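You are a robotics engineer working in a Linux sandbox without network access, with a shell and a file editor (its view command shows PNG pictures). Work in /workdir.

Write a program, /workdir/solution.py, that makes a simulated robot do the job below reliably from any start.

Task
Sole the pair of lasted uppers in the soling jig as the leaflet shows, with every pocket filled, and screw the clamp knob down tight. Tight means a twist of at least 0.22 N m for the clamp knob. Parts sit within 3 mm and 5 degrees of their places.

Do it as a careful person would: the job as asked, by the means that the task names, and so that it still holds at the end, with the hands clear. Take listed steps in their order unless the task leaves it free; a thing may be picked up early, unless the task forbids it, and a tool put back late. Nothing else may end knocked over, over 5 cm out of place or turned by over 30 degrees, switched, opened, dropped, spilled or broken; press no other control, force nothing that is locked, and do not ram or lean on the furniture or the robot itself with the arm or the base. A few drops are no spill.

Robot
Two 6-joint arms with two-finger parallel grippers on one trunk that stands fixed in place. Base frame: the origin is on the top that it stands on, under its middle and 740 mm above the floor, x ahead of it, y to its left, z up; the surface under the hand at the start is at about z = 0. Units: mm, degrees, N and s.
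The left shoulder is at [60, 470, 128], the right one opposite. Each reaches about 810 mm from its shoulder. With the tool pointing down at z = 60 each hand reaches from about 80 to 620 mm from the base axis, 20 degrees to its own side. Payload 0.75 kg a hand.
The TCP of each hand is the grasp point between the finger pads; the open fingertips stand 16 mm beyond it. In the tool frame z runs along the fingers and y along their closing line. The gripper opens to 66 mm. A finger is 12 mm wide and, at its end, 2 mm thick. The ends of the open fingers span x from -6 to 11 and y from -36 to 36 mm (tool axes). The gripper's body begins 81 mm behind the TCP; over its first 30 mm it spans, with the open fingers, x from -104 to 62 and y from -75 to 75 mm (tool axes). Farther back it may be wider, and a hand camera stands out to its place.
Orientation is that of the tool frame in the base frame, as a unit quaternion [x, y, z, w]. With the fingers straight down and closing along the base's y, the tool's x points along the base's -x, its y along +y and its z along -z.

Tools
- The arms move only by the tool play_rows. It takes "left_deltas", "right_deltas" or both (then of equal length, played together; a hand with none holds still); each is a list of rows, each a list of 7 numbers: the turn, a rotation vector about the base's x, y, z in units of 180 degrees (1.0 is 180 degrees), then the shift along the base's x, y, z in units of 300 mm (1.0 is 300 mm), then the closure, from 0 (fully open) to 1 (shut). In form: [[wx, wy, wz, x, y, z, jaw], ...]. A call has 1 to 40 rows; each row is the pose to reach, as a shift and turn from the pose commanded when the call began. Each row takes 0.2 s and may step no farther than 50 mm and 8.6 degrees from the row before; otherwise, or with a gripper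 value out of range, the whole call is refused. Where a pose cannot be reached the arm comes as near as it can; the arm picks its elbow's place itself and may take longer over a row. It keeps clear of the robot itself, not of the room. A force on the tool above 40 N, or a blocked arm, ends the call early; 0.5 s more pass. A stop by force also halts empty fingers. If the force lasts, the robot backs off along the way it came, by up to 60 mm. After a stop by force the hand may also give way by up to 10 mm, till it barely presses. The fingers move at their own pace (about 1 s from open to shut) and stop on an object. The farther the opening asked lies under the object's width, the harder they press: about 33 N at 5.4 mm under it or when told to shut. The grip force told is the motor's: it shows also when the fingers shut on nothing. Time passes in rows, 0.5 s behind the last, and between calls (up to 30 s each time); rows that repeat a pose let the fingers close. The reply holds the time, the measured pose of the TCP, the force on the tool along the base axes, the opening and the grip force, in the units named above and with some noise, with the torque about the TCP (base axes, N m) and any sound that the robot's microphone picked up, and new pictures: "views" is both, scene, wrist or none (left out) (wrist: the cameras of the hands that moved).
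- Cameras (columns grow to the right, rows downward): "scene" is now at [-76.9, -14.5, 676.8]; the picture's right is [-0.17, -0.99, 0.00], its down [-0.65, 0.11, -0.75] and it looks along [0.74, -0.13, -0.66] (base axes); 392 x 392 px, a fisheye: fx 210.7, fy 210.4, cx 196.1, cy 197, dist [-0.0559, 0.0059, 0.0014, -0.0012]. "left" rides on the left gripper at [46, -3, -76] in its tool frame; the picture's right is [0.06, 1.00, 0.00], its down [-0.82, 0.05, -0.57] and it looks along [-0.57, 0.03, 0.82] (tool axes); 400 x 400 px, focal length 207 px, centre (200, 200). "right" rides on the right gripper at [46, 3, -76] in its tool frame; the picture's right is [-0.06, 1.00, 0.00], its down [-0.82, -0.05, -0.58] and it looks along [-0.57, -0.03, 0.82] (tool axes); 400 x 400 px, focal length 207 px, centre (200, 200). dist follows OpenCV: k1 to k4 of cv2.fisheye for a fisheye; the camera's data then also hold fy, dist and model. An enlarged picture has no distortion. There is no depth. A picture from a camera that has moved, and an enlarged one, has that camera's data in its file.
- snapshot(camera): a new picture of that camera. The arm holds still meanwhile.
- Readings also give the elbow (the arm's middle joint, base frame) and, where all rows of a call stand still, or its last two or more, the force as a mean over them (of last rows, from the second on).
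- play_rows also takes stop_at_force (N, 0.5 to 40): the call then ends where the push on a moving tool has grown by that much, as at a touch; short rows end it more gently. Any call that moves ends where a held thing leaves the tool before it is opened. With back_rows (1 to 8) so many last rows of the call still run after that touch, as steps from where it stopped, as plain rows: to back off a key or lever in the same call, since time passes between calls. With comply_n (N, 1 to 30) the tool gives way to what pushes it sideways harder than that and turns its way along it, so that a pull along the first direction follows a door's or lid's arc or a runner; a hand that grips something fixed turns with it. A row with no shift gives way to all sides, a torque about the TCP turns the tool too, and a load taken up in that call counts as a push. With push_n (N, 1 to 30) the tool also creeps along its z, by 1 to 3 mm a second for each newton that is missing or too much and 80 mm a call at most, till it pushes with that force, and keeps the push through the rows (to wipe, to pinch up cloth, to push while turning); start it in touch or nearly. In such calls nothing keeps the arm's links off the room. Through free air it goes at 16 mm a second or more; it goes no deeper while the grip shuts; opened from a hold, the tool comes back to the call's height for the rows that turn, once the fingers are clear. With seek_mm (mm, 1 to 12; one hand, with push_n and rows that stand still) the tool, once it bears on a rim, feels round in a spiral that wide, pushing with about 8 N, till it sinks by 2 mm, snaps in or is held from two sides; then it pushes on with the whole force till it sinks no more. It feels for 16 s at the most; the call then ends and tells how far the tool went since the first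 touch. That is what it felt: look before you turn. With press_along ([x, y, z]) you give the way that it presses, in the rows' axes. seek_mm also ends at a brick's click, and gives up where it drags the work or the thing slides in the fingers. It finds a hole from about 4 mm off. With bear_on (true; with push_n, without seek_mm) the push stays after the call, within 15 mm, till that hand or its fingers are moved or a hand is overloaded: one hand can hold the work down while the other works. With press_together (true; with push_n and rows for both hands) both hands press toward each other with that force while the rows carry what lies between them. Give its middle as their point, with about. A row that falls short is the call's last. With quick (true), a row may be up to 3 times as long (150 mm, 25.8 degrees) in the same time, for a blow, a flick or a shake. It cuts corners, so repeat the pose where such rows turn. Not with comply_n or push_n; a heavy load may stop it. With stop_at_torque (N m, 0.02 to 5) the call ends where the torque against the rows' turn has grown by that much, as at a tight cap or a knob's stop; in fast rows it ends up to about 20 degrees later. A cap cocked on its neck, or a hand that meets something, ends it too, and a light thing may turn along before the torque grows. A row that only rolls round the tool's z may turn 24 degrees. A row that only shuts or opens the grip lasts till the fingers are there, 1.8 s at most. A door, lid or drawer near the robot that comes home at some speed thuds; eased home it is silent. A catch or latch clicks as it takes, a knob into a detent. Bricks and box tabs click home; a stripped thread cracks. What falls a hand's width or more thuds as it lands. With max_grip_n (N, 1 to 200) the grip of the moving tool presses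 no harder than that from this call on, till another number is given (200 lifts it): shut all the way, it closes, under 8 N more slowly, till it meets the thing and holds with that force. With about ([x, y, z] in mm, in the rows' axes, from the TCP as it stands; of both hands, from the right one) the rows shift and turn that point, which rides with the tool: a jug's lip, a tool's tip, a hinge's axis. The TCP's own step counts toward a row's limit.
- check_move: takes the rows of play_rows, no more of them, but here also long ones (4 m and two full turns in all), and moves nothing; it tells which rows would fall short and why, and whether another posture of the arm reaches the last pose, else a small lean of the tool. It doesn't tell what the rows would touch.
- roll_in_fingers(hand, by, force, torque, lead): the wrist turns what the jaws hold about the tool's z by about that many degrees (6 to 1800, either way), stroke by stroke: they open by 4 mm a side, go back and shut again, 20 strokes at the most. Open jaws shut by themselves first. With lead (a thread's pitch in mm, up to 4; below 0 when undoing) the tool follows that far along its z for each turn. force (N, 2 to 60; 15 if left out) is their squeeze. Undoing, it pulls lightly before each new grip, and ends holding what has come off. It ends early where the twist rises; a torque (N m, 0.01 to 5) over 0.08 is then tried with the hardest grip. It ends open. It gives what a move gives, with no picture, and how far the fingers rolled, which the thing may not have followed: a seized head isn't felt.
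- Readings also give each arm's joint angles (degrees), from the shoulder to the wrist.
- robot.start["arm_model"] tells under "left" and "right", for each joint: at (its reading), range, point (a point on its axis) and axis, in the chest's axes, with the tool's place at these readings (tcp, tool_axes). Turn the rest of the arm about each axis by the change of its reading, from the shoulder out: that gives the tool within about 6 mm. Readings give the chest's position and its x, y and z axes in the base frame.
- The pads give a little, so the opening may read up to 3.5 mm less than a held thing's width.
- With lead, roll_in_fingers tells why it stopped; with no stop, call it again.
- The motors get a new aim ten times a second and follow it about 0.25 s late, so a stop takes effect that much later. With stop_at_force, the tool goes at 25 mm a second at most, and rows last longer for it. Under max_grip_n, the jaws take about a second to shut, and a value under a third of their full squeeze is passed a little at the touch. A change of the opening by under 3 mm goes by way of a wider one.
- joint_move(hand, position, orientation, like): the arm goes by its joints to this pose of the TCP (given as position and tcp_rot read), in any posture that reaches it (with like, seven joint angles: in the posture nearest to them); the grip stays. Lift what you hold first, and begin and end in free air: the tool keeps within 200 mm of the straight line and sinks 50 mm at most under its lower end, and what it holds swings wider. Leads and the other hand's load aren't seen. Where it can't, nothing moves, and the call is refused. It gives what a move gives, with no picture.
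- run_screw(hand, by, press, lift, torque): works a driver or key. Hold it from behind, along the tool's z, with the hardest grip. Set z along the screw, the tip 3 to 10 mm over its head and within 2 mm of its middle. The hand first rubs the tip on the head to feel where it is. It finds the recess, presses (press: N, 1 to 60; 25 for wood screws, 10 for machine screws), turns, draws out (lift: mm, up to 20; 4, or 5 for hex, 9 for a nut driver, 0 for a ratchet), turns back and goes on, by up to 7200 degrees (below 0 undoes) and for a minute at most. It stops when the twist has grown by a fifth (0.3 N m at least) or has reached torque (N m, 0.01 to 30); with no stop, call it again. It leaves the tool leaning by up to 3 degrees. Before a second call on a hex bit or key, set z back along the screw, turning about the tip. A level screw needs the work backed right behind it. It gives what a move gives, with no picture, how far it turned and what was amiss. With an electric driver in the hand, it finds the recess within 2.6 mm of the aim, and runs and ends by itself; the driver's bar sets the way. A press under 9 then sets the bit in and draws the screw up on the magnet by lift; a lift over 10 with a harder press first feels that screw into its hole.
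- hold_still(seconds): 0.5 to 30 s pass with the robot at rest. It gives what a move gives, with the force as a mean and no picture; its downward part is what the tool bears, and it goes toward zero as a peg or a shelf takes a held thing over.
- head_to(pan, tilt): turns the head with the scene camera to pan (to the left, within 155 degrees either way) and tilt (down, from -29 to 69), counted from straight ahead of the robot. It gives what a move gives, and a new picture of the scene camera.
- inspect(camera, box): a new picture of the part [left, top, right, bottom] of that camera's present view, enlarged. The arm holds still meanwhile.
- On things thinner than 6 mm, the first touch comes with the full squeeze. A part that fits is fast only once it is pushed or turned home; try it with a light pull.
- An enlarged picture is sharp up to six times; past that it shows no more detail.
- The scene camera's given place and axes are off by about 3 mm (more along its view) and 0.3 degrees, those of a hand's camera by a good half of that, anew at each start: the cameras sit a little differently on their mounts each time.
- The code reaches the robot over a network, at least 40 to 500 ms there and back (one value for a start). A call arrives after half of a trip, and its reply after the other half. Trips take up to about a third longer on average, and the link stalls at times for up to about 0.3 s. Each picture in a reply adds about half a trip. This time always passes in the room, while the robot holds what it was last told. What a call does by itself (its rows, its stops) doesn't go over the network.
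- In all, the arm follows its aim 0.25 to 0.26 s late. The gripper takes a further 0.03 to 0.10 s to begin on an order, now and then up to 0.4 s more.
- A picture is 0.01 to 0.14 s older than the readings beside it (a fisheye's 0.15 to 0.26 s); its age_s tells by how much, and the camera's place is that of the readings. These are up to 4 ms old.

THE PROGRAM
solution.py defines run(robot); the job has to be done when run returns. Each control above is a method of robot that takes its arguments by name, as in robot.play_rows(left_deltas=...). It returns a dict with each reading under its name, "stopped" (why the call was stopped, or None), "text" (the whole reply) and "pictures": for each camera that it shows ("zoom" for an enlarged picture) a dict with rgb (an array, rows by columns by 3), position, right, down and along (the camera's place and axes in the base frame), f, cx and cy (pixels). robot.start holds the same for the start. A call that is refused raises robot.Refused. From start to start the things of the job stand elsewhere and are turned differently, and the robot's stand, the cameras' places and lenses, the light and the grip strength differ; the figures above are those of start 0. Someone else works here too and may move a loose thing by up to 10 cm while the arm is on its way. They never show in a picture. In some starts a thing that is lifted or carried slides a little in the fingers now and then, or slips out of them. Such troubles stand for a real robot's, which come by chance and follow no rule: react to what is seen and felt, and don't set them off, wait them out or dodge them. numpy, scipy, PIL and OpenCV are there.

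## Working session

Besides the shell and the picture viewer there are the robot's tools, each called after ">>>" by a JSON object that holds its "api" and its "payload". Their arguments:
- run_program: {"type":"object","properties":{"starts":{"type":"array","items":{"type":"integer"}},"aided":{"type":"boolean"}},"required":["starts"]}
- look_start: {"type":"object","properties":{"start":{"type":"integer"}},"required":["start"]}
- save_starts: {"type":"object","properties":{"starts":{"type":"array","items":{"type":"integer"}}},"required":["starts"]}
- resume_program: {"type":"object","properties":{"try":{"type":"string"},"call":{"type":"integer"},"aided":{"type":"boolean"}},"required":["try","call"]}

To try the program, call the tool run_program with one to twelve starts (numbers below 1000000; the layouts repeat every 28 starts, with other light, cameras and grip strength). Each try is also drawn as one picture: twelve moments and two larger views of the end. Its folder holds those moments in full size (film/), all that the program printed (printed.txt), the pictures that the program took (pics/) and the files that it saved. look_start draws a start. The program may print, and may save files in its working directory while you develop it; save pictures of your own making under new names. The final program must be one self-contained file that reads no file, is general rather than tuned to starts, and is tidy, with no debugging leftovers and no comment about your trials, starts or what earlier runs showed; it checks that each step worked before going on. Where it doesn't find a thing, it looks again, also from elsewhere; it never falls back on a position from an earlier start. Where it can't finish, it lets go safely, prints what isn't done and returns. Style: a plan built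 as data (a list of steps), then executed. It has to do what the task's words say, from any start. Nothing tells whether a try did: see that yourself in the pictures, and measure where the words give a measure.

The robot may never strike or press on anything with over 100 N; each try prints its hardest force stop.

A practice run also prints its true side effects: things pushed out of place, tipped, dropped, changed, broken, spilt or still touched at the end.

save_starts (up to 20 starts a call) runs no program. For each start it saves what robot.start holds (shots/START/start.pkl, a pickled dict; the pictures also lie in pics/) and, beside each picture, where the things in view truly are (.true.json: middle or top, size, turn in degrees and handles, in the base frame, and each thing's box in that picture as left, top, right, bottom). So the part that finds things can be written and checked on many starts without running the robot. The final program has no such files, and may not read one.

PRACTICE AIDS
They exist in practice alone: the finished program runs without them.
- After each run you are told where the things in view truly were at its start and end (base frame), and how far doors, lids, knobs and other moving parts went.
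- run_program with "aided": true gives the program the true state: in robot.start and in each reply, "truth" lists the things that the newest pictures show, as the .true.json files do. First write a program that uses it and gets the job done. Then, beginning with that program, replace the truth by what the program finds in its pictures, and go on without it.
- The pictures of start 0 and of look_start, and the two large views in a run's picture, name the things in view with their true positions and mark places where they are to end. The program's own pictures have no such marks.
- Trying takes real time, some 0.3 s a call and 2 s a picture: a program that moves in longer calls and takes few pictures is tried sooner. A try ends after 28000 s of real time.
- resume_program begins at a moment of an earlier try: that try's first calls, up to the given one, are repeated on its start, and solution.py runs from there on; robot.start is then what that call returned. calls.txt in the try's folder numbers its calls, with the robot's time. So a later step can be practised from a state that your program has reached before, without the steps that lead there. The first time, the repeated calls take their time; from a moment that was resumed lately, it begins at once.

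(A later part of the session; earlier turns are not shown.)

```bash
cd /workdir; cat src/e_scene.py src/f_plan.py
```

```text
# ---------------------------------------------------------------- where things are

class Thing:
    """Something in the scene. It rides on its parent (an arm or another thing), or lies on the table."""

    def __init__(self, belief, name, kind):
        self.belief, self.name, self.kind = belief, name, kind
        self.parent, self.known, self.done, self.width = None, False, False, 0.0

    def put(self, T, spread, parent=None, pivot=np.eye(4)):
        """Take it to be at T in its parent's frame, give or take the spread about the pivot."""
        self.parent, self.known, self.before, self.after = parent, True, T @ pivot, inv(pivot)
        self.belief.reset(self.name, spread)

    def local(self, values=None):
        return self.before @ twist((values or self.belief)[self.name]) @ self.after

    def pose(self, values=None):
        return self.local(values) if self.parent is None else self.parent.pose(values) @ self.local(values)

    def lineage(self):
        return [self] + (self.parent.lineage() if isinstance(self.parent, Thing) else [])

    def loosen(self, spread):
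        self.belief.loosen(self.name, spread)


def lying(across, yaw):
    """The spread of something that lies flat."""
    return [across, across, 0.1, 0.05, 0.05, yaw]


def free(along, about):
    return [along] * 3 + [about] * 3


class Ground:
    """The height of everything on the table, and the same widened by several margins."""

    CORNER, SIZE = np.array([-200, -850]), np.array([1100, 1700])
    MARGINS = (0, 1, 2, 3, 4, 6, 8, 11, 15)

    def __init__(self, blocks):
        level = np.zeros(self.SIZE, np.uint8)
        for outline, height in sorted(blocks, key=lambda block: block[1]):
            corners = np.round((outline - self.CORNER)[:, ::-1] * 8).astype(np.int32)
            cv2.fillPoly(level, [corners], int(np.clip(height, 0, 255)), shift=3)
        levels = [level]
        for step in np.diff(self.MARGINS):
            shape = cv2.MORPH_RECT if len(levels) == 2 else cv2.MORPH_ELLIPSE
            levels.append(cv2.dilate(levels[-1], cv2.getStructuringElement(shape, (2 * step + 1,) * 2)))
        self.levels = np.dstack(levels)

    def room(self, points):
        """The widest margin that all these points keep; -1 if one of them strikes something."""
        i, j = np.clip(np.round(points[:, :2] - self.CORNER).astype(int), 0, self.SIZE - 1).T
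        clear = np.all(self.levels[i, j] <= np.minimum(points[:, 2:], 254), 0).sum()
        return self.MARGINS[clear - 1] if clear else -1


class Overhead:
    """Pictures from one place, laid on the table's plane, in tints relative to the table's own."""

    STEP, CORNER, SIZE = 2.0, np.array([-60, -680]), (440, 680)

    def __init__(self, views, cameras, screens):
        self.eye = cameras[0][:3, 3]
        points = at_height(self.CORNER + self.STEP * np.indices(self.SIZE).reshape(2, -1).T, 0)
        rgb, inside = np.zeros((*self.SIZE, 3), np.float32), np.zeros(self.SIZE)
        for view, camera in zip(views, cameras):
            pixels = view.pixels(carry(inv(camera), points)).reshape(*self.SIZE, 2)
            depth = np.minimum(pixels, view.size - 1 - pixels).min(2)
            better = depth > inside
            rgb[better], inside[better] = view.colours(pixels)[better], depth[better]
        valid = (inside > 0).astype(np.uint8)
        for points in screens:
            cv2.fillConvexPoly(valid, cv2.convexHull(self.cells(points)[:, ::-1].astype(np.int32)), 0)
        table = np.median(rgb[valid > 0], 0)
        tint = np.log((np.where(valid[..., None], rgb, table) + 8) / (table + 8))
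        red, blue = tint[..., 0] - tint[..., 1], tint[..., 2] - tint[..., 1]
        self.hue, self.saturation = np.degrees(np.arctan2(blue, red)), np.hypot(red, blue)
        level = tint.mean(2)
        around = cv2.medianBlur(np.clip(128 + 100 * level, 0, 255).astype(np.uint8), 61) / 100 - 1.28
        self.brightness = level - np.clip(around, -0.3, 0.3)
        slope = np.hypot(*np.gradient(cv2.GaussianBlur(level, (0, 0), 0.8)))
        self.relief = cv2.erode(cv2.dilate(slope, np.ones((7, 7))), np.ones((13, 13)))

    def cells(self, points):
        """Where points in the room show in the grid."""
        below = self.eye[:2] + (points[:, :2] - self.eye[:2]) * self.eye[2] / np.maximum(self.eye[2] - points[:, 2:], 20)
        return (below - self.CORNER) / self.STEP

    def places(self, kind, count):
        """The likeliest (x, y, yaw) for the patch of a kind's colour."""
        colour, (outline, height) = kind.colour, kind.patch
        mask = (self.brightness > colour.brightness[0]) & (self.brightness < colour.brightness[1]) & (self.relief >= colour.relief)
        if colour.hue is None:
            mask &= self.saturation < colour.saturation
        else:
            mask &= (self.saturation > colour.saturation) & (np.abs(wrap(self.hue - colour.hue)) < 20)
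        nearer = 1 - height / self.eye[2]
        outline = (outline - kind.middle[:2]) / nearer / self.STEP
        half = int(norm(outline).max()) + 9
        yaws = [0] if kind.turns == ANY_TURN else range(0, 180, 12)
        answers = []
        for yaw in yaws:
            inner = np.zeros((2 * half + 1,) * 2, np.float32)
            cv2.fillPoly(inner, [np.round(outline @ turn('z', -yaw)[:2, :2] + half)[:, ::-1].astype(np.int32)], 1)
            ring = cv2.dilate(inner, np.ones((15, 15))) - cv2.dilate(inner, np.ones((7, 7)))
            answers.append(cv2.filter2D(mask.astype(np.float32), -1, inner / inner.sum() - ring / ring.sum()))
        best, which = np.max(answers, 0), np.argmax(answers, 0)
        found = []
        while len(found) < count and best.max() > 0.12:
            i, j = np.unravel_index(best.argmax(), best.shape)
            xy = self.eye[:2] + (self.CORNER + self.STEP * np.array([i, j]) - self.eye[:2]) * nearer
            if abs(xy[1]) < np.interp(xy[0], [0, 60, 150, 220], [380, 380, 540, 640]) and norm(xy) > 55:
                found.append((*xy, yaws[which[i, j]]))
            cv2.circle(best, (int(j), int(i)), int(0.8 * (half - 9)) + 5, 0, -1)
        return found


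def fisheye_pixels(picture, points):
    lens = np.array([[picture['f'], 0, picture['cx']], [0, picture['fy'], picture['cy']], [0, 0, 1.0]])
    seen = carry(inv(View(picture).given), points)[None]
    return cv2.fisheye.projectPoints(seen, np.zeros(3), np.zeros(3), lens, np.array(picture['dist'], float))[0][0]


def in_sight(view, camera, thing):
    seen = carry(inv(camera) @ thing.pose(), thing.kind.shapes[0].points)
    pixels = view.pixels(seen)
    return np.any((seen[:, 2] > 20) & np.all((pixels > -30) & (pixels < view.size + 30), 1))


class Scene:
    """The jig, the leaflet and the parts, as the cameras find them."""

    WALL = 320.0

    def __init__(self, robot, belief, kinds):
        self.robot, self.belief = robot, belief
        self.jig, self.leaflet = Thing(belief, 'jig', JIG), Thing(belief, 'leaflet', LEAFLET)
        self.parts = [Thing(belief, f'{kind.name} {number}', kind) for number, kind in enumerate(kinds)]
        belief.reset('head', [3, 3, 4, 0.3, 0.3, 0.3])

    def things(self):
        return [thing for thing in [self.jig, self.leaflet] + self.parts if thing.known]

    def loose(self, kind=None):
        return [part for part in self.parts if not part.done and kind in (None, part.kind)]

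    def ground(self, without=None):
        blocks = [(circle(52), 20), (circle(36), 255), (rectangle(400, 1700, self.jig.pose()[0, 3] + self.WALL + 200), 255)]
        for y in (-470, 470):
            blocks += [(circle(116, 16, 60, y), 22), (circle(80, 16, 60, y), 170)]
        for thing in self.things():
            if thing is not without:
                T = thing.pose()
                blocks += [(carry(T, at_height(outline, 0))[:, :2], T[2, 3] + height + 0.3) for outline, height in thing.kind.blocks]
        return Ground(blocks)

    # from the head

    def tiles(self):
        """Enlarged pictures of the whole table."""
        picture = self.robot.head_to(pan=0, tilt=60)['pictures']['scene']
        views = []
        for x in (170, 520):
            for y in (-370, 0, 370):
                corners = fisheye_pixels(picture, at_height(rectangle(370, 390, x, y), 0))
                middle, half = (corners.min(0) + corners.max(0)) / 2, np.ptp(corners, axis=0).max() / 2
                box = [int(v) for v in (*(middle - half), *(middle + half))]
                views.append(View(self.robot.inspect(camera='scene', box=box)['pictures']['zoom']))
        return views

    @staticmethod
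    def head_camera(view, values):
        return view.given @ twist(values['head'])

    def match(self, kind, views, camera_of, start, spread, search=0, reaches=(6, 3, 2)):
        """Lay a kind on the edges near a flat pose: the pose found, and the fit."""
        backs = [inv(camera_of(view, self.belief)) for view in views]

        def layout_of(x):
            T = start @ flat(x[0], x[1], 0, x[2])
            return [(view, shape, back @ T, True) for view, back in zip(views, backs) for shape in kind.shapes]

        x, information = np.zeros(3), prior(spread)
        if search:
            x, _ = coarse_fit(layout_of, x, information + prior(1e3, 1e3, 0.1), search)
        fit = Fit(layout_of, x, information, reaches)
        return start @ flat(fit.x[0], fit.x[1], 0, fit.x[2]), fit

    def settle_in(self, thing, T, views, camera_of, groups):
        """Enter a thing that was found at T into the belief."""
        thing.put(T, lying(20, 10))
        self.belief.accept(self.belief.fit(groups + [thing.name], lambda values: [
            (view, shape, inv(camera_of(view, values)) @ thing.pose(values), True)
            for view in views for shape in thing.kind.shapes], (2,)))
        thing.loosen(lying(0.6, 0.2 if thing is self.jig else 1.5))

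    def find_fixtures(self, views):
        def best(thing, views, starts, spread, search):
            found = [self.match(thing.kind, views, self.head_camera, start, spread, search, (10, 5, 3, 2)) for start in starts]
            T, fit = max(found, key=lambda pair: np.dot(pair[1].scores, pair[1].counts))
            if fit.merit < 0.45:
                raise Trouble(f'the {thing.name} was not found')
            self.settle_in(thing, T, views, self.head_camera, [])

        best(self.jig, views[4:5], [flat(370, 0, 0, yaw) for yaw in range(-12, 13, 4)], [80, 80, 8], 120)
        behind = [self.jig.pose() @ shift(x, y) for x in (130, 142, 160) for y in range(-120, 121, 15)]
        best(self.leaflet, views[3:], behind, [30, 60, 4], 0)

    def find_parts(self, views, camera_of, groups, wanted):
        """Look for these parts on the table, the tall ones first; those that are not seen become unknown."""
        cameras = [camera_of(view, self.belief) for view in views]
        for part in wanted:
            part.known = False
        for batch in ([part for part in wanted if (part.kind.height > 50) == tall] for tall in (True, False)):
            screens = [carry(thing.pose(), np.vstack([shape.points for shape in thing.kind.shapes]))
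                       for thing in self.things() if thing is not self.jig]
            overhead, sightings = Overhead(views, cameras, screens), []
            for kind in {part.kind.name: part.kind for part in batch}.values():
                for x, y, yaw in overhead.places(kind, sum(part.kind.colour == kind.colour for part in batch) + 2):
                    sightings.append((*self.sighting(kind, x, y, yaw, views, cameras, camera_of), kind))
            for score, T, view, kind in sorted(sightings, key=lambda sighting: -sighting[0]):
                taken = [carry(part.pose(), part.kind.middle) for part in self.parts if part.known]
                missing = [part for part in batch if part.kind is kind and not part.known]
                if score > 0.5 and missing and all(norm(carry(T, kind.middle) - other) > 12 for other in taken):
                    self.settle_in(missing[0], T, [view], camera_of, groups)

    def sighting(self, kind, x, y, yaw, views, cameras, camera_of):
        """How well a kind fits round a patch of its colour, its pose there, and the view that shows it."""
        centred = [np.abs(view.pixels(carry(inv(camera), [[x, y, kind.patch[1]]]))[0] - view.size / 2).max()
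                   for view, camera in zip(views, cameras)]
        view = views[np.argmin(centred)]
        back = shift(*-kind.middle)
        extra = range(0, 360, 24) if kind.height > 50 else HALF_TURN if len(kind.turns) == 1 else (0,)
        found = [self.match(kind, [view], camera_of, flat(x, y, 0, yaw + e) @ back, [8, 8, 12], 10) for e in extra]
        T, _ = max(found, key=lambda pair: pair[1].merit)
        found += [self.match(kind, [view], camera_of, T @ offset, [8, 8, 12])
                  for offset in (shift(), shift(x=-4), shift(x=4), shift(y=-3), shift(y=3))]
        T, fit = max(found, key=lambda pair: pair[1].merit)
        return fit.merit, T, view

    # from a hand

    def look(self, arm, view, focus, search=0, guesses=({},), reaches=(8, 4, 2), near=130):
        """Fit the things in focus, their neighbours and the fingers to a picture of the hand's camera.

        The fit has a score and a count of edge samples for each thing.
        """
        camera = arm.camera()
        others = [thing for thing in self.things() if thing not in focus and in_sight(view, camera, thing)]
        centre = arm.pose()[:2, 3]
        tracked = focus + [thing for thing in others if thing is self.jig or
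                           thing is not self.leaflet and norm(thing.pose()[:2, 3] - centre) < near]
        covers = [thing for thing in others if thing not in tracked]
        fingers = [(FINGERS[side], shift(y=side * arm.gap / 2)) for side in (-1, 1)]

        def layout_from(values):
            back, hand = inv(arm.camera(values)), inv(arm.mount(values))
            return ([(view, shape, T, thing in tracked) for thing in tracked + covers
                     for T in [back @ thing.pose(values)] for shape in thing.kind.shapes]
                    + [(view, shape, hand @ T, False) for shape, T in fingers])

        names = list(dict.fromkeys(member.name for thing in tracked for member in thing.lineage()))
        fit = self.belief.fit(arm.groups + names, layout_from, reaches, search, guesses)
        owners = np.array([number for number, thing in enumerate(tracked) for _ in thing.kind.shapes])
        counts, hits = (np.bincount(owners, weights) for weights in (fit.counts, np.multiply(fit.counts, fit.scores)))
        fit.count, fit.score = dict(zip(tracked, counts)), dict(zip(tracked, hits / np.maximum(counts, 1)))
        return fit


# ---------------------------------------------------------------- choosing grips and ways

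Grasp = namedtuple('Grasp', 'tool width cost')
Choice = namedtuple('Choice', 'cost arm grasp pick_turn place_turn')
LEANS = (0, -6, 6, -12, 12, -20, 20, -28, 28)


def grasps(kind):
    """The tool poses, in a kind's own frame, that it can be held with."""
    result = []
    for grip in kind.grips:
        for lean in LEANS:
            R = turn('z', grip.yaw) @ DOWN @ turn('y', lean)
            tips = carry(R, FINGERTIP)
            middle = [*tips.mean(0)[:2], tips[:, 2].min()]
            tool = shift(grip.x, grip.y, grip.tips) @ shift(*np.negative(middle)) @ R
            result.append(Grasp(tool, grip.width, grip.cost + (lean / 15) ** 2))
    return result


def station_cost(arm, ground, points, T, rise):
    """How awkward it is for the tool to come down to T from that much higher."""
    slack = arm.slack(arm.solve(T))
    if slack < 0:
        return np.inf
    room = ground.room(carry(T, points))
    if room < 0:
        return np.inf
    slack = min(slack, arm.slack(arm.solve(shift(z=rise) @ T)))
    return 12 / (1 + room) + 20 / (4 + slack) if slack >= 0 else np.inf


def stations(arm, ground, kind, T, rise, chosen=None):
    """For each grasp of a part at T: its least cost over the part's turns, and that turn."""
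    result = []
    for grasp in chosen or grasps(kind):
        points = hand_points(grasp.width + 5)
        result.append(min((station_cost(arm, ground, points, T @ turn('z', t) @ grasp.tool, rise), t) for t in kind.turns))
    return result


def best_choice(arm, kind, picks, places, chosen=None):
    return min((Choice(grasp.cost + pick[0] + place[0], arm, grasp, pick[1], place[1])
                for grasp, pick, place in zip(chosen or grasps(kind), picks, places)), key=lambda choice: choice.cost)


def cheapest(kind, costs, count=4):
    """The few grasps that suit a station best, with their entries."""
    pairs = sorted(zip(grasps(kind), costs), key=lambda pair: pair[0].cost + pair[1][0])[:count]
    return [grasp for grasp, _ in pairs], [entry for _, entry in pairs]


def free_spots(ground, kind, near):
    """Some poses near a point at which a part can lie on the table with room all round."""
    grid = sorted(((x, y) for x in range(110, 440, 30) for y in range(-420, 421, 30)), key=lambda p: norm(np.subtract(p, near)))
    yaws = [0] if kind.turns == ANY_TURN else range(0, 360 // len(kind.turns), 45)
    margin = skin(prism(grown(kind.blocks[0][0], 6), 1, 3), 6)
    spots = (flat(x, y, 0, yaw) for x, y in grid for yaw in yaws)
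    return list(islice((spot for spot in spots if ground.room(carry(spot, margin)) >= 11), 12 * len(yaws)))


def relay(arms, ground, part, picks, places):
    """The best way to move a part to a free spot from which it can be put in its place: (cost, choice, spot)."""
    kind, best = part.kind, (np.inf, None, None)
    first = min(arms, key=lambda arm: min(picks[arm]))
    second = min(arms, key=lambda arm: min(places[arm]))
    first_grasps, first_picks = cheapest(kind, picks[first])
    second_grasps, second_places = cheapest(kind, places[second])
    for spot in free_spots(ground, kind, (200, (first.shoulder[1] + second.shoulder[1]) * 0.3)):
        choice = best_choice(first, kind, first_picks, stations(first, ground, kind, spot, 30, first_grasps), first_grasps)
        onward = best_choice(second, kind, stations(second, ground, kind, spot, 30, second_grasps), second_places, second_grasps)
        best = min(best, (choice.cost + onward.cost, choice, spot), key=lambda entry: entry[0])
    return best


def raised(arm, T, height, pull=0.0):
    """The joints for the tool at least this high above T, drawn toward the shoulder as far as it takes."""
    toward = np.r_[unit(arm.shoulder[:2] - T[:2, 3]), 0]
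    for extra in range(0, 200, 10):
        joints = arm.solve(shift(*(toward * (pull + extra))) @ shift(z=max(0.0, height - T[2, 3])) @ T)
        if arm.slack(joints) >= -2:
            return joints
    return None


def between(arm, a, b):
    """Evenly spaced joints from a (left out) to b."""
    tools = [arm.forward(a + (b - a) * share) for share in np.linspace(0, 1, 7)]
    steps = np.array([untwist(inv(one) @ other) for one, other in zip(tools, tools[1:])])
    count = int(6 * max(norm(steps[:, :3]).max() / 38, norm(steps[:, 3:]).max() / 7)) + 1
    return [a + (b - a) * (k + 1) / count for k in range(count)]


def route(arm, ground, points, goal):
    """The lowest way to these joints on which the points (tool frame) keep clear of everything."""
    start, end = arm.pose(), arm.pose(joints=goal)
    ends = [carry(T, points[::40]) for T in (start, end)]
    best, lowest = (-np.inf, None), min(start[2, 3], end[2, 3])
    ways = [(height, pull) for height in (0, 90, 120, 150, 180, 215, 250, 300) for pull in (0, 70, 150) if not 0 < height < lowest]
    for height, pull in sorted(ways, key=lambda way: way[0] + way[1]):
        corners = [arm.joints, raised(arm, start, height, pull), raised(arm, end, height, pull), goal]
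        if any(corner is None for corner in corners):
            continue
        path = [joints for a, b in zip(corners, corners[1:]) if norm(a - b) > 0.3 for joints in between(arm, a, b) + [b]] or [goal]
        spare = 0.0
        for a, b in zip([arm.joints] + path, path):
            for share in (0.33, 0.67, 1.0):
                T = arm.pose(joints=a + (b - a) * share)
                away = min(norm(carry(T, points[::40]) - there).max() for there in ends)
                need = np.clip((away - 12) / 4, 0, 15)
                if need:
                    spare = min(spare, ground.room(carry(shift(z=-need) @ T, points)) - min(need, 11))
            if spare <= best[0]:
                break
        if spare > -1:
            return path
        best = max(best, (spare, path), key=lambda entry: entry[0])
    if best[0] < -7:
        raise Trouble('there is no clear way')
    return best[1]
```

```bash
cd /workdir; cat src/g_job.py; cat mk.py t_dev.py
```

```text
# ---------------------------------------------------------------- the job

Step = namedtuple('Step', 'action name side kind base seat entry', defaults=[None] * 5)
"""Put a part of a kind on the base at the seat (in the base's frame); it is guided over the last entry mm."""


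def soling_plan():
    def pocket(side, centre):
        return shift(centre[0], centre[1] * SIDES[side], MIDSOLE_BED - POCKET_DEPTH)

    def place(side, name, *details):
        return Step('place', f'{side} {name}', side, *details)

    steps = [place(side, 'outsole', OUTSOLE[side], 'jig', shift(2.4, 62 * sign, PLATE_TOP), 6) for side, sign in SIDES.items()]
    steps += [place(side, 'midsole', MIDSOLE[side], f'{side} outsole', shift(z=OUTSOLE_FLOOR), 6) for side in SIDES]
    steps += [place(side, kind.name, kind, f'{side} midsole', pocket(side, centre), POCKET_DEPTH)
              for kind, centre in ((SHANK, SHANK_POCKET), (LIGHT, LIGHT_POCKET)) for side in SIDES]
    steps += [place(side, f'{where} pad', PAD, f'{side} midsole', pocket(side, centre), POCKET_DEPTH)
              for side in SIDES for where, centre in zip(('heel', 'outer', 'inner'), ROUND_POCKETS)]
    steps += [place(side, 'upper', UPPER[side], f'{side} midsole', shift(z=MIDSOLE_BED), 6) for side in SIDES]
    steps += [place(side, 'cap', CAP, f'{side} upper', shift(NECK[0], NECK[1] * sign, CAP_SEAT), NECK_TOP - CAP_SEAT)
              for side, sign in SIDES.items()]
    steps += [Step('place', 'press bar', None, BAR, 'jig', flat(STUD_X, 0, BAR_SEAT, 90), STUD_TOP - BAR_SEAT),
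              Step('place', 'clamp knob', None, KNOB, 'jig', shift(STUD_X, 0, THREAD_START), STUD_TOP - THREAD_START),
              Step('tighten', 'tightening', base='clamp knob')]
    return steps


PLAN = soling_plan()
STROKE, PITCH = 300.0, 1.25


class Job:
    """Carries out the steps of the plan."""

    def __init__(self, robot):
        self.robot, self.belief = robot, Belief()
        self.arms = [Arm(robot, side, self.belief) for side in SIDES]
        self.scene = Scene(robot, self.belief, [step.kind for step in PLAN if step.kind])
        self.placed = {'jig': self.scene.jig}

    # getting about

    def held(self, arm):
        return next((part for part in self.scene.parts if part.known and part.parent is arm), None)

    @staticmethod
    def rest(arm):
        return arm.solve(shift(230, 560 * SIDES[arm.side], 330) @ DOWN)

    def park(self, arm):
        if norm(arm.joints - self.rest(arm)) > 10:
            self.drive(arm, self.rest(arm))

    def drive(self, arm, joints):
        part = self.held(arm)
        points = hand_points(max(arm.gap, FULL_GAP * (1 - arm.closure)))
        if part:
            points = np.vstack([points, carry(part.local(), part.kind.skin)])
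        arm.follow(route(arm, self.scene.ground(part), points, joints))

    @staticmethod
    def rise(arm, height):
        """Go straight up; after a stop, this also makes the commanded pose known again."""
        T = arm.pose()
        stages = [raised(arm, T, T[2, 3] + height * share) for share in np.linspace(0.2, 1, 5)]
        arm.follow([joints for joints in stages if joints is not None] or [arm.joints], learn=arm.synced)
        if not arm.synced:
            arm.jump(arm.joints)

    def travel(self, arm, T):
        """Go to T, or as near as the arm reaches, with the other arm out of the way."""
        for other in self.arms:
            if other is not arm:
                self.park(other)
        joints = raised(arm, T, 0)
        if joints is None:
            raise Trouble('the pose is out of reach')
        self.drive(arm, joints)

    # finding things

    def survey(self):
        scene = self.scene
        views = scene.tiles()
        if not scene.jig.known:
            scene.find_fixtures(views)
        scene.find_parts(views, scene.head_camera, ['head'], scene.loose())

    def prepare(self):
        for arm in self.arms:
            arm.jump(self.rest(arm))
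        self.survey()
        for arm in self.arms:
            self.calibrate(arm)

    def calibrate(self, arm):
        """Learn the arm's errors from looks at the jig in various postures."""
        sign, jig, ground, count = SIDES[arm.side], self.scene.jig, self.scene.ground(), 0
        for yaw, lean, bearing, distance in ((0, 10, -40, 340), (80, 15, -100, 340), (-60, 22, -60, 320), (-140, 22, -50, 320),
                                             (30, 25, -30, 320), (-100, 12, -60, 330), (120, 22, -70, 320), (-30, 28, -90, 320)):
            R = turn('z', sign * bearing) @ turn('y', -lean) @ turn('z', sign * (yaw - bearing)) @ DOWN
            eye = carry(jig.pose(), [0, 10 * sign, 10]) - distance * carry(R, [-0.2, 0, 0.98])
            T = shift(*(eye - carry(R, arm.mount()[:3, 3]))) @ R
            if count == 5 or arm.slack(arm.solve(T)) < 0 or ground.room(carry(shift(z=-20) @ T, hand_points(FULL_GAP))) < 15:
                continue
            self.travel(arm, T)
            view = arm.view()
            if not count:
                self.fit_mount(arm, view)
            rolls = [{(arm.groups[0], 5): roll} for roll in ((0,) if count else (-5, 0, 5))]
            fit = self.scene.look(arm, view, [jig], 24 if count else 40, rolls, (10, 5, 3, 2), near=0)
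            if fit.score[jig] > 0.5:
                self.belief.accept(fit)
                count += 1
        if count < 2:
            raise Trouble(f'the {arm.side} hand does not see the jig')

    def fit_mount(self, arm, view):
        def layout_from(values):
            return [(view, FINGERS[s], inv(arm.mount(values)) @ shift(y=s * arm.gap / 2), True) for s in (-1, 1)]

        depths = [{(arm.groups[2], 2): z} for z in (-6, -3, 0, 3, 6)]
        self.belief.accept(self.belief.fit(arm.groups[2:], layout_from, guesses=depths))

    def observe(self, arm, focus, search=0, least=0.4):
        """Look at these things with the hand's camera and take in what is seen."""
        view, fits = arm.view(), []
        for reach in sorted({search, 10, 30}):
            fits.append(self.scene.look(arm, view, focus, reach))
            if fits[-1].score[focus[0]] > 0.72:
                break
        fit = max(fits, key=lambda fit: fit.score[focus[0]] - fit.surprise / 100)
        if fit.score[focus[0]] < least:
            raise Trouble(f'the {focus[0].kind.name} is not where it should be')
        self.belief.accept(fit)
        return fit

    def step_back(self, arm):
        """Move the hand so that its camera sees aslant what lies below the fingers."""
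        T, ground = arm.pose(), self.scene.ground()
        back = unit(T[:3, 0] * [1, 1, 0])
        for way, lift in ((60, 0), (60, 25), (35, 0)):
            goal = shift(*(way * back)) @ shift(z=lift) @ T
            if arm.slack(arm.solve(goal)) >= 0 and ground.room(carry(goal, hand_points(FULL_GAP))) >= 8:
                return self.travel(arm, goal)

    # picking and placing

    def candidates(self, step):
        """The loose parts that suit a step; each side keeps to those that lie farthest out on it."""
        parts = [part for part in self.scene.loose(step.kind) if part.known]
        if not parts:
            raise Trouble(f'no {step.kind.name} is in sight')
        count = sum(other.kind is step.kind and other.side == step.side and other.name not in self.placed for other in PLAN)
        return sorted(parts, key=lambda part: -SIDES.get(step.side, 0) * part.pose()[1, 3])[:count]

    def choose(self, step):
        """The part for a step, how to move it, and a spot on the table if it has to be set down on the way."""
        target, ground, options = self.placed[step.base].pose() @ step.seat, self.scene.ground(), []
        places = {arm: stations(arm, ground, step.kind, shift(z=self.standoff(step)) @ target, step.entry + 6) for arm in self.arms}
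        for part in self.candidates(step):
            ground = self.scene.ground(part)
            picks = {arm: stations(arm, ground, step.kind, part.pose(), 30) for arm in self.arms}
            choice = min((best_choice(arm, step.kind, picks[arm], places[arm]) for arm in self.arms), key=lambda c: c.cost)
            options.append((choice.cost, min(map(min, picks.values())), part, choice, ground, picks))
        cost, _, part, choice, ground, picks = min(options, key=lambda option: option[:2])
        if cost > 16:
            detour, first_leg, spot = relay(self.arms, ground, part, picks, places)
            if detour < cost + 4:
                return part, first_leg, spot
        if cost == np.inf:
            raise Trouble(f'the {step.kind.name} cannot be reached')
        return part, choice, None

    @staticmethod
    def standoff(step):
        """How far above its seat a part is let go: the fingertips cannot follow it into a pocket."""
        return step.entry - step.kind.grips[0].tips + 0.6 if step.entry == step.kind.height else 0.0

    def pick(self, part, choice):
        arm, grasp = choice.arm, choice.grasp

        def goal(height=0.0):
            return shift(z=height) @ part.pose() @ turn('z', choice.pick_turn) @ grasp.tool

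        room = self.scene.ground(part).room(carry(goal(), hand_points(grasp.width + 5)))
        arm.closure = max(0.0, 1 - (grasp.width + 5 + np.clip(room - 1, 0, 7)) / FULL_GAP)
        above = part.kind.height - part.kind.grips[0].tips + 7
        self.travel(arm, goal(above + 60))
        part.loosen(lying(3, 3))
        self.observe(arm, [part], search=20)
        arm.go(goal(above))
        part.loosen(lying(1, 1))
        self.observe(arm, [part])
        arm.settle(goal(above), 1.5, 4, 2)
        arm.go(goal(), 4)
        arm.settle(goal(), 2.5, 1.2, 2)
        found = inv(arm.pose()) @ part.pose() @ turn('z', choice.pick_turn)
        arm.set_gap(0)
        if not grasp.width - 4.5 < arm.gap < grasp.width + 2.5:
            raise Trouble(f'the fingers did not close on the {part.kind.name}')
        pivot = grasp.tool @ shift(*FINGERTIP.mean(0))
        miss = untwist(inv(pivot) @ grasp.tool @ found @ pivot) * [1, 0, 1, 0.5, 1, 0]
        part.put(inv(grasp.tool) @ pivot @ twist(miss) @ inv(pivot), [1.2, 0.7, 1.2, 1.5, 2, 2], arm, pivot)
        part.width = grasp.width
        arm.go(shift(z=25) @ arm.pose(), 8)

    def lay_down(self, part, spot):
        """Set a held part on the table, and let go."""
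        arm = part.parent
        goal = spot @ inv(part.local())
        self.travel(arm, shift(z=30) @ goal)
        arm.go(shift(z=-4) @ goal, 4, learn=False)
        arm.set_gap(part.width + 9)
        part.put(spot, lying(2, 2))
        self.rise(arm, 45)

    def insert(self, part, choice, step):
        """Set a held part on its seat, and let go."""
        arm, base, entry, standoff = choice.arm, self.placed[step.base], step.entry, self.standoff(step)
        seat = step.seat @ turn('z', choice.place_turn)

        def goal(height):
            return shift(z=height) @ base.pose() @ seat @ inv(part.local())

        def observe():
            part.loosen(free(0.5, 0.7))
            self.observe(arm, [part, base])

        self.travel(arm, goal(entry + 30))
        if base is not self.scene.jig:
            base.loosen(lying(0.3, 0.3))
        observe()
        lead = np.zeros(3)
        for attempt, offset in enumerate(((0, 0), (0, 0), (1, 0), (-1, 0))):
            arm.go(goal(entry + 5), 8)
            observe()
            heights = entry + 2, max(entry - 6, standoff - 1), standoff - 2.5
            aside = shift(*lead) @ shift(*carry(base.pose() - pose(base.pose()[:3, 3], np.zeros((3, 3))), [*offset, 0]))
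            arm.wiggle_in(*(aside @ goal(height) for height in heights), 2.0 + 0.3 * attempt, 0 if standoff else 4)
            observe()
            miss = inv(base.pose() @ seat) @ part.pose()
            proud = carry(miss, at_height(part.kind.blocks[0][0], 0))[:, 2].max() - standoff
            print('   miss', untwist(miss).round(1), 'proud', round(proud, 1), arm.force)
            if proud < max(3.0, entry - 12) or attempt == 3:
                break
            lead[:2] += 0.6 * (base.pose() @ seat - part.pose())[:2, 3]
        else:
            raise Trouble(f'the {part.kind.name} does not go into its place')
        arm.set_gap(part.width + 5)
        part.put(seat, [0.6, 0.6, 2.5, 2, 2, 1.5], base)
        self.rise(arm, 30)
        arm.closure = 0.0
        self.step_back(arm)
        self.observe(arm, [part], least=0.0)
        print('   rests', self.belief[part.name].round(1))
        part.put(part.before @ twist(self.belief[part.name] * [1, 1, 0, 0, 0, 1]), [0.4, 0.4, 0.2, 0.1, 0.1, 0.3], base)

    def place(self, step):
        part, choice, spot = self.choose(step)
        if spot is not None:
            self.pick(part, choice)
            self.lay_down(part, spot @ turn('z', choice.place_turn))
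            part, choice, _ = self.choose(step)
        self.pick(part, choice)
        self.insert(part, choice, step)
        part.done, self.placed[step.name] = True, part

    # tightening

    def wrench(self, knob):
        """The arm and the tool's pose, in the knob's frame, from which the last joint has a long stroke about its axis."""
        for lean in range(9):
            for arm in sorted(self.arms, key=lambda arm: norm(arm.shoulder - knob.pose()[:3, 3])):
                way = carry(inv(knob.pose()), arm.shoulder)
                tool = shift(z=11) @ turn('z', np.degrees(np.arctan2(way[1], way[0]))) @ turn('y', lean) @ DOWN @ shift(z=-11)
                if min(arm.slack(arm.solve(shift(z=z) @ knob.pose() @ tool @ turn('z', 90))) for z in (0, 10)) >= 2:
                    roll = arm.solve(knob.pose() @ tool)[5] * arm.sense[5]
                    return arm, tool @ turn('z', -STROKE / 2 - roll)
        raise Trouble('the knob is out of reach')

    def tighten(self, step):
        knob = self.placed[step.base]
        arm, tool = self.wrench(knob)
        print('  wrench', arm.side, np.degrees(np.arccos(-tool[2, 2])))
        width, arm.closure = knob.width, 1 - (knob.width + 12) / FULL_GAP
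        self.travel(arm, shift(z=22) @ knob.pose() @ tool)
        total = 0
        for stroke in range(14):
            knob.loosen([0, 0, 0.5, 0, 0, 0])
            self.observe(arm, [knob], least=0.3)
            arm.go(knob.pose() @ tool, 4)
            arm.settle(knob.pose() @ tool, 1.2, 1.5, 3)
            arm.set_gap(0)
            if not width - 4.5 < arm.gap < width + 2.5:
                raise Trouble('the fingers did not close on the knob')
            first, tight = arm.joints[5], False
            try:
                arm.roll(STROKE, 6, stop_at_torque=0.12)
            except Trouble:
                print('   stop at', total + abs(arm.joints[5] - first), arm.twist)
                for _ in range(60):
                    if arm.twist > 0.42 or arm.joints[5] * arm.sense[5] > 168:
                        break
                    arm.roll(3, 1.5)
                    print(f'   tw {abs(arm.joints[5] - first):.1f} lag {abs(arm.aim[5] - arm.joints[5]):.1f} {arm.twist:.2f} gap {arm.gap}')
                tight = arm.twist > 0.42
            turned = abs(arm.joints[5] - first)
            total += turned
            print('   stroke', round(total), round(arm.twist, 2), (arm.pose()[:3, 3] - knob.pose()[:3, 3]).round(1), knob.pose()[2, 3].round(1))
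            arm.set_gap(width + 12)
            knob.before = shift(z=-PITCH * turned / 360) @ knob.before
            if tight:
                self.rise(arm, 30)
                self.step_back(arm)
                knob.loosen([0, 0, 2, 0, 0, 0])
                self.observe(arm, [knob], least=0.3)
                print('   tight', knob.pose()[2, 3].round(1))
                self.placed[step.name] = knob
                return
            if not arm.synced:
                self.rise(arm, 30)
            arm.follow(between(arm, arm.joints, arm.solve(shift(z=4) @ knob.pose() @ tool)))
        raise Trouble('the knob does not get tight')

    # when something goes wrong

    def empty_hand(self, arm):
        """Get a hand empty and up in free air, from whatever state."""
        part = self.held(arm)
        if part and arm.gap < part.width - 5:
            part.known, part = False, None
        if not part and arm.closure > 0.95:
            arm.set_gap(arm.gap + 8)
        if arm.pose()[2, 3] < 200 or not arm.synced:
            self.rise(arm, 45)
        if part:
            ground, points = self.scene.ground(part), hand_points(part.width + 9)
            spots = [spot @ turn('z', t) for spot in free_spots(ground, part.kind, (220, 0.5 * arm.shoulder[1])) for t in part.kind.turns]
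            self.lay_down(part, min(spots, key=lambda spot: station_cost(arm, ground, points, spot @ inv(part.local()), 30)))

    def clear_hands(self):
        for arm in self.arms:
            self.empty_hand(arm)
        for arm in self.arms:
            self.park(arm)

    def carry_out(self, step):
        """Do a step; after a mishap, take stock and begin it again."""
        for attempt in range(6):
            try:
                if attempt:
                    self.clear_hands()
                    self.survey()
                getattr(self, step.action)(step)
                return True
            except (Trouble, self.robot.Refused) as trouble:
                print(f'{step.name}: {trouble}')
        return False


def run(robot):
    job = Job(robot)
    job.prepare()
    for number, step in enumerate(PLAN):
        if not job.carry_out(step):
            print('Not done:', ', '.join(step.name for step in PLAN[number:]))
            break
    job.clear_hands()
import sys,glob
# mk.py [extra file | python statement]... -> solution.py from src/*.py
s=''.join(open(f).read() for f in sorted(glob.glob('src/*.py')))
import base64
for e in sys.argv[1:]: s+='\nRESUME='+repr(base64.b64encode(open(e,'rb').read()))+'\n' if e.endswith('.pkl') else '\n\n'+(open(e).read() if e.endswith('.py') else e+'\n')
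open('solution.py','w').write(s); compile(s,'solution.py','exec'); print(len(s.splitlines()),'lines')
import pickle, time, traceback, copy, builtins
_OUT = []
def print(*a, **k):
    _OUT.append(' '.join(map(str, a)))
np.set_printoptions(precision=2, suppress=True, linewidth=200)
LOG, STATE, _look, _run, _tiles = [], dict(step='prep', n=0), Scene.look, run, Scene.tiles
def _draw(fit, view, text):
    im = cv2.resize(np.clip(view.rgb[..., ::-1], 0, 255).astype(np.uint8), None, fx=1.5, fy=1.5, interpolation=cv2.INTER_CUBIC)
    for e, (f, w) in zip(fit.edges, fit.picks):
        for u, k in zip(e.pixels, w):
            cv2.circle(im, tuple(np.round(((u + .5) * 1.5 - .5) * 16).astype(int)), 14, (0, 255, 0) if k > .4 else (0, 0, 255), -1, cv2.LINE_AA, 4)
    cv2.putText(im, text, (3, 14), 0, .5, (0, 255, 255))
    return im
def look(self, arm, view, focus, *a, **k):
    fit = _look(self, arm, view, focus, *a, **k); STATE['n'] += 1; n = STATE['n']
    txt = ' '.join(f'{t.name[-11:]}:{fit.score[t]:.2f}/{fit.count[t]:.0f}' for t in focus)
    d = untwist(inv(arm.pose()) @ arm.pose(fit.values))
    if VERBOSE: print(f'  L{n} {txt} sur {fit.surprise:.1f} arm {d[:3].round(1)} own {(fit.values[focus[0].name] - self.belief[focus[0].name]).round(1)}')
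    cv2.imwrite(f'L{n:03d}.jpg', _draw(fit, view, f'{n} {STATE["step"]} {txt}'))
    LOG.append(dict(n=n, step=STATE['step'], view={**view.__dict__, 'rgb': view.rgb.astype(np.uint8)}, cam=arm.camera(fit.values), tool=arm.pose(fit.values), gap=arm.gap, side=arm.side, joints=arm.joints,
                    focus=[t.name for t in focus], things={t.name: (t.kind.name, t.pose(fit.values)) for t in self.things()}))
    return fit
def tiles(self):
    v = _tiles(self); LOG.append(dict(n=-1, tiles=[{**t.__dict__, 'rgb': t.rgb.astype(np.uint8)} for t in v])); return v
Scene.look, Scene.tiles = look, tiles
def _wrap(cls, name, after):
    old = getattr(cls, name)
    def new(self, *a, **k):
        r = old(self, *a, **k); after(self, r, *a, **k); return r
    setattr(cls, name, new)
_wrap(Arm, 'set_gap', lambda s, r, g: print(f'  gap {g:.1f} -> {s.gap} {s.grip}N z {s.pose()[2,3]:.1f} F {s.force}'))
_wrap(Job, 'choose', lambda s, r, step, *a: print(f'  choice {r[0].name} {r[0].pose()[:2,3].round()} {r[1].arm.side} cost {r[1].cost:.1f} w {r[1].grasp.width:.0f} lean {np.degrees(np.arccos(min(1,-r[1].grasp.tool[2,2]))):.0f}', 'RELAY' if r[2] is not None else ''))
class Counting:
    def __init__(s, r): s.r, s.start, s.Refused, s.calls, s.clock = r, r.start, r.Refused, 0, 0
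    def __getattr__(s, name):
        def f(**k):
            rep = getattr(s.r, name)(**k); s.calls += 1; s.clock = rep.get('clock', s.clock)
            for key in rep:
                if 'sound' in key or 'hear' in key: print('  SOUND', rep[key])
            if rep.get('stopped'): print('  STOP', name, rep['stopped'])
            return rep
        return f
STOP, TOURS, RESUME, MOVES, VERBOSE = None, (), None, False, True
def _go(s, r, goal, step=25.0, **k):
    if MOVES and step <= 8: print('    go', step, (s.pose()[:3, 3] - goal[:3, 3]).round(1), untwist(s.pose() @ inv(goal))[3:].round(1))
_wrap(Arm, 'go', _go)
def dump(job):
    nm = lambda p: None if p is None else getattr(p, 'name', None) or p.side
    return dict(belief=job.belief.__dict__, calls=job.robot.calls, placed={k: v.name for k, v in job.placed.items()},
                arms=[{k: v for k, v in a.__dict__.items() if k not in ('robot', 'belief', 'reply')} for a in job.arms],
                things={t.name: {**{k: v for k, v in t.__dict__.items() if k not in ('belief', 'kind')}, 'parent': nm(t.parent)} for t in [job.scene.jig, job.scene.leaflet] + job.scene.parts})
def restore(robot, d):
    init = Arm.__init__
    def fake(self, robot, side, belief): self.__dict__.update(d['arms'][side == 'right']); self.robot, self.belief = robot, belief
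    Arm.__init__ = fake; job = Job(robot); Arm.__init__ = init
    job.belief.__dict__.update(d['belief']); T = {t.name: t for t in [job.scene.jig, job.scene.leaflet] + job.scene.parts}; T.update({a.side: a for a in job.arms})
    for n, v in d['things'].items(): T[n].__dict__.update(v); T[n].parent = T.get(v['parent'])
    job.placed = {k: T[v] for k, v in d['placed'].items()}
    return job
def tour(job, step):
    part = job.placed[step.name]; STATE['step'] = 'tour ' + step.name; ground = job.scene.ground()
    for side in ('left', 'right'):
        arm = job.arms[side == 'right']; sign = SIDES[side]; arm.closure = 0.0; n = 0
        c = carry(job.scene.jig.pose(), [-10, 50 * sign, part.pose()[2, 3] + part.kind.height / 2])
        for yaw, lean, bearing, dist in ((0, 5, 0, 200), (90, 10, -90, 200), (-90, 25, -90, 210), (170, 10, -30, 200), (-140, 30, -40, 220), (40, 35, -50, 210), (-40, 20, -40, 190), (130, 25, -60, 220)):
            R = turn('z', sign * bearing) @ turn('y', -lean) @ turn('z', sign * (yaw - bearing)) @ DOWN
            for extra in (0, 30, 60):
                T = shift(*(c - (dist + extra) * carry(R, [-0.12, 0, 0.99]) - carry(R, arm.mount()[:3, 3]))) @ R
                if arm.slack(arm.solve(T)) < 0 or ground.room(carry(shift(z=-10) @ T, hand_points(FULL_GAP))) < 11: continue
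                try: job.travel(arm, T); job.observe(arm, [job.scene.jig], least=0.0)
                except Trouble as e: print(e)
                break
def _step(name):
    old = getattr(Job, name)
    def new(self, step):
        STATE['step'] = step.name; print(f'== {step.name} call {self.robot.calls} t {self.robot.clock:.0f}')
        pickle.dump(dump(self), open(f'state_{self.robot.calls}.pkl', 'wb'))
        if step.name == STOP: raise SystemExit
        r = old(self, step)
        if step.name in TOURS: tour(self, step)
        return r
    setattr(Job, name, new)
for _n in {s.action for s in PLAN}: _step(_n)
def run(robot):
    robot = Counting(robot); t0 = time.time()
    try:
        if RESUME:
            d = pickle.loads(__import__('base64').b64decode(RESUME)); robot.calls = d['calls']; job = restore(robot, d)
            if 'EXPERIMENT' in globals(): EXPERIMENT(job)
            else:
                for step in PLAN:
                    if step.name not in job.placed and not job.carry_out(step): break
                job.clear_hands()
        else: _run(robot)
    except SystemExit: pass
    except Exception: print('CRASH', traceback.format_exc())
    print('END calls', robot.calls, 't', robot.clock, 'real', round(time.time() - t0))
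    pickle.dump(LOG, open('log.pkl', 'wb')); open('out.txt', 'w').write('\n'.join(_OUT) + '\n')
    builtins.print('\n'.join(l[-300:] for l in _OUT if not l.startswith((' ', '==')))[-700:])
```

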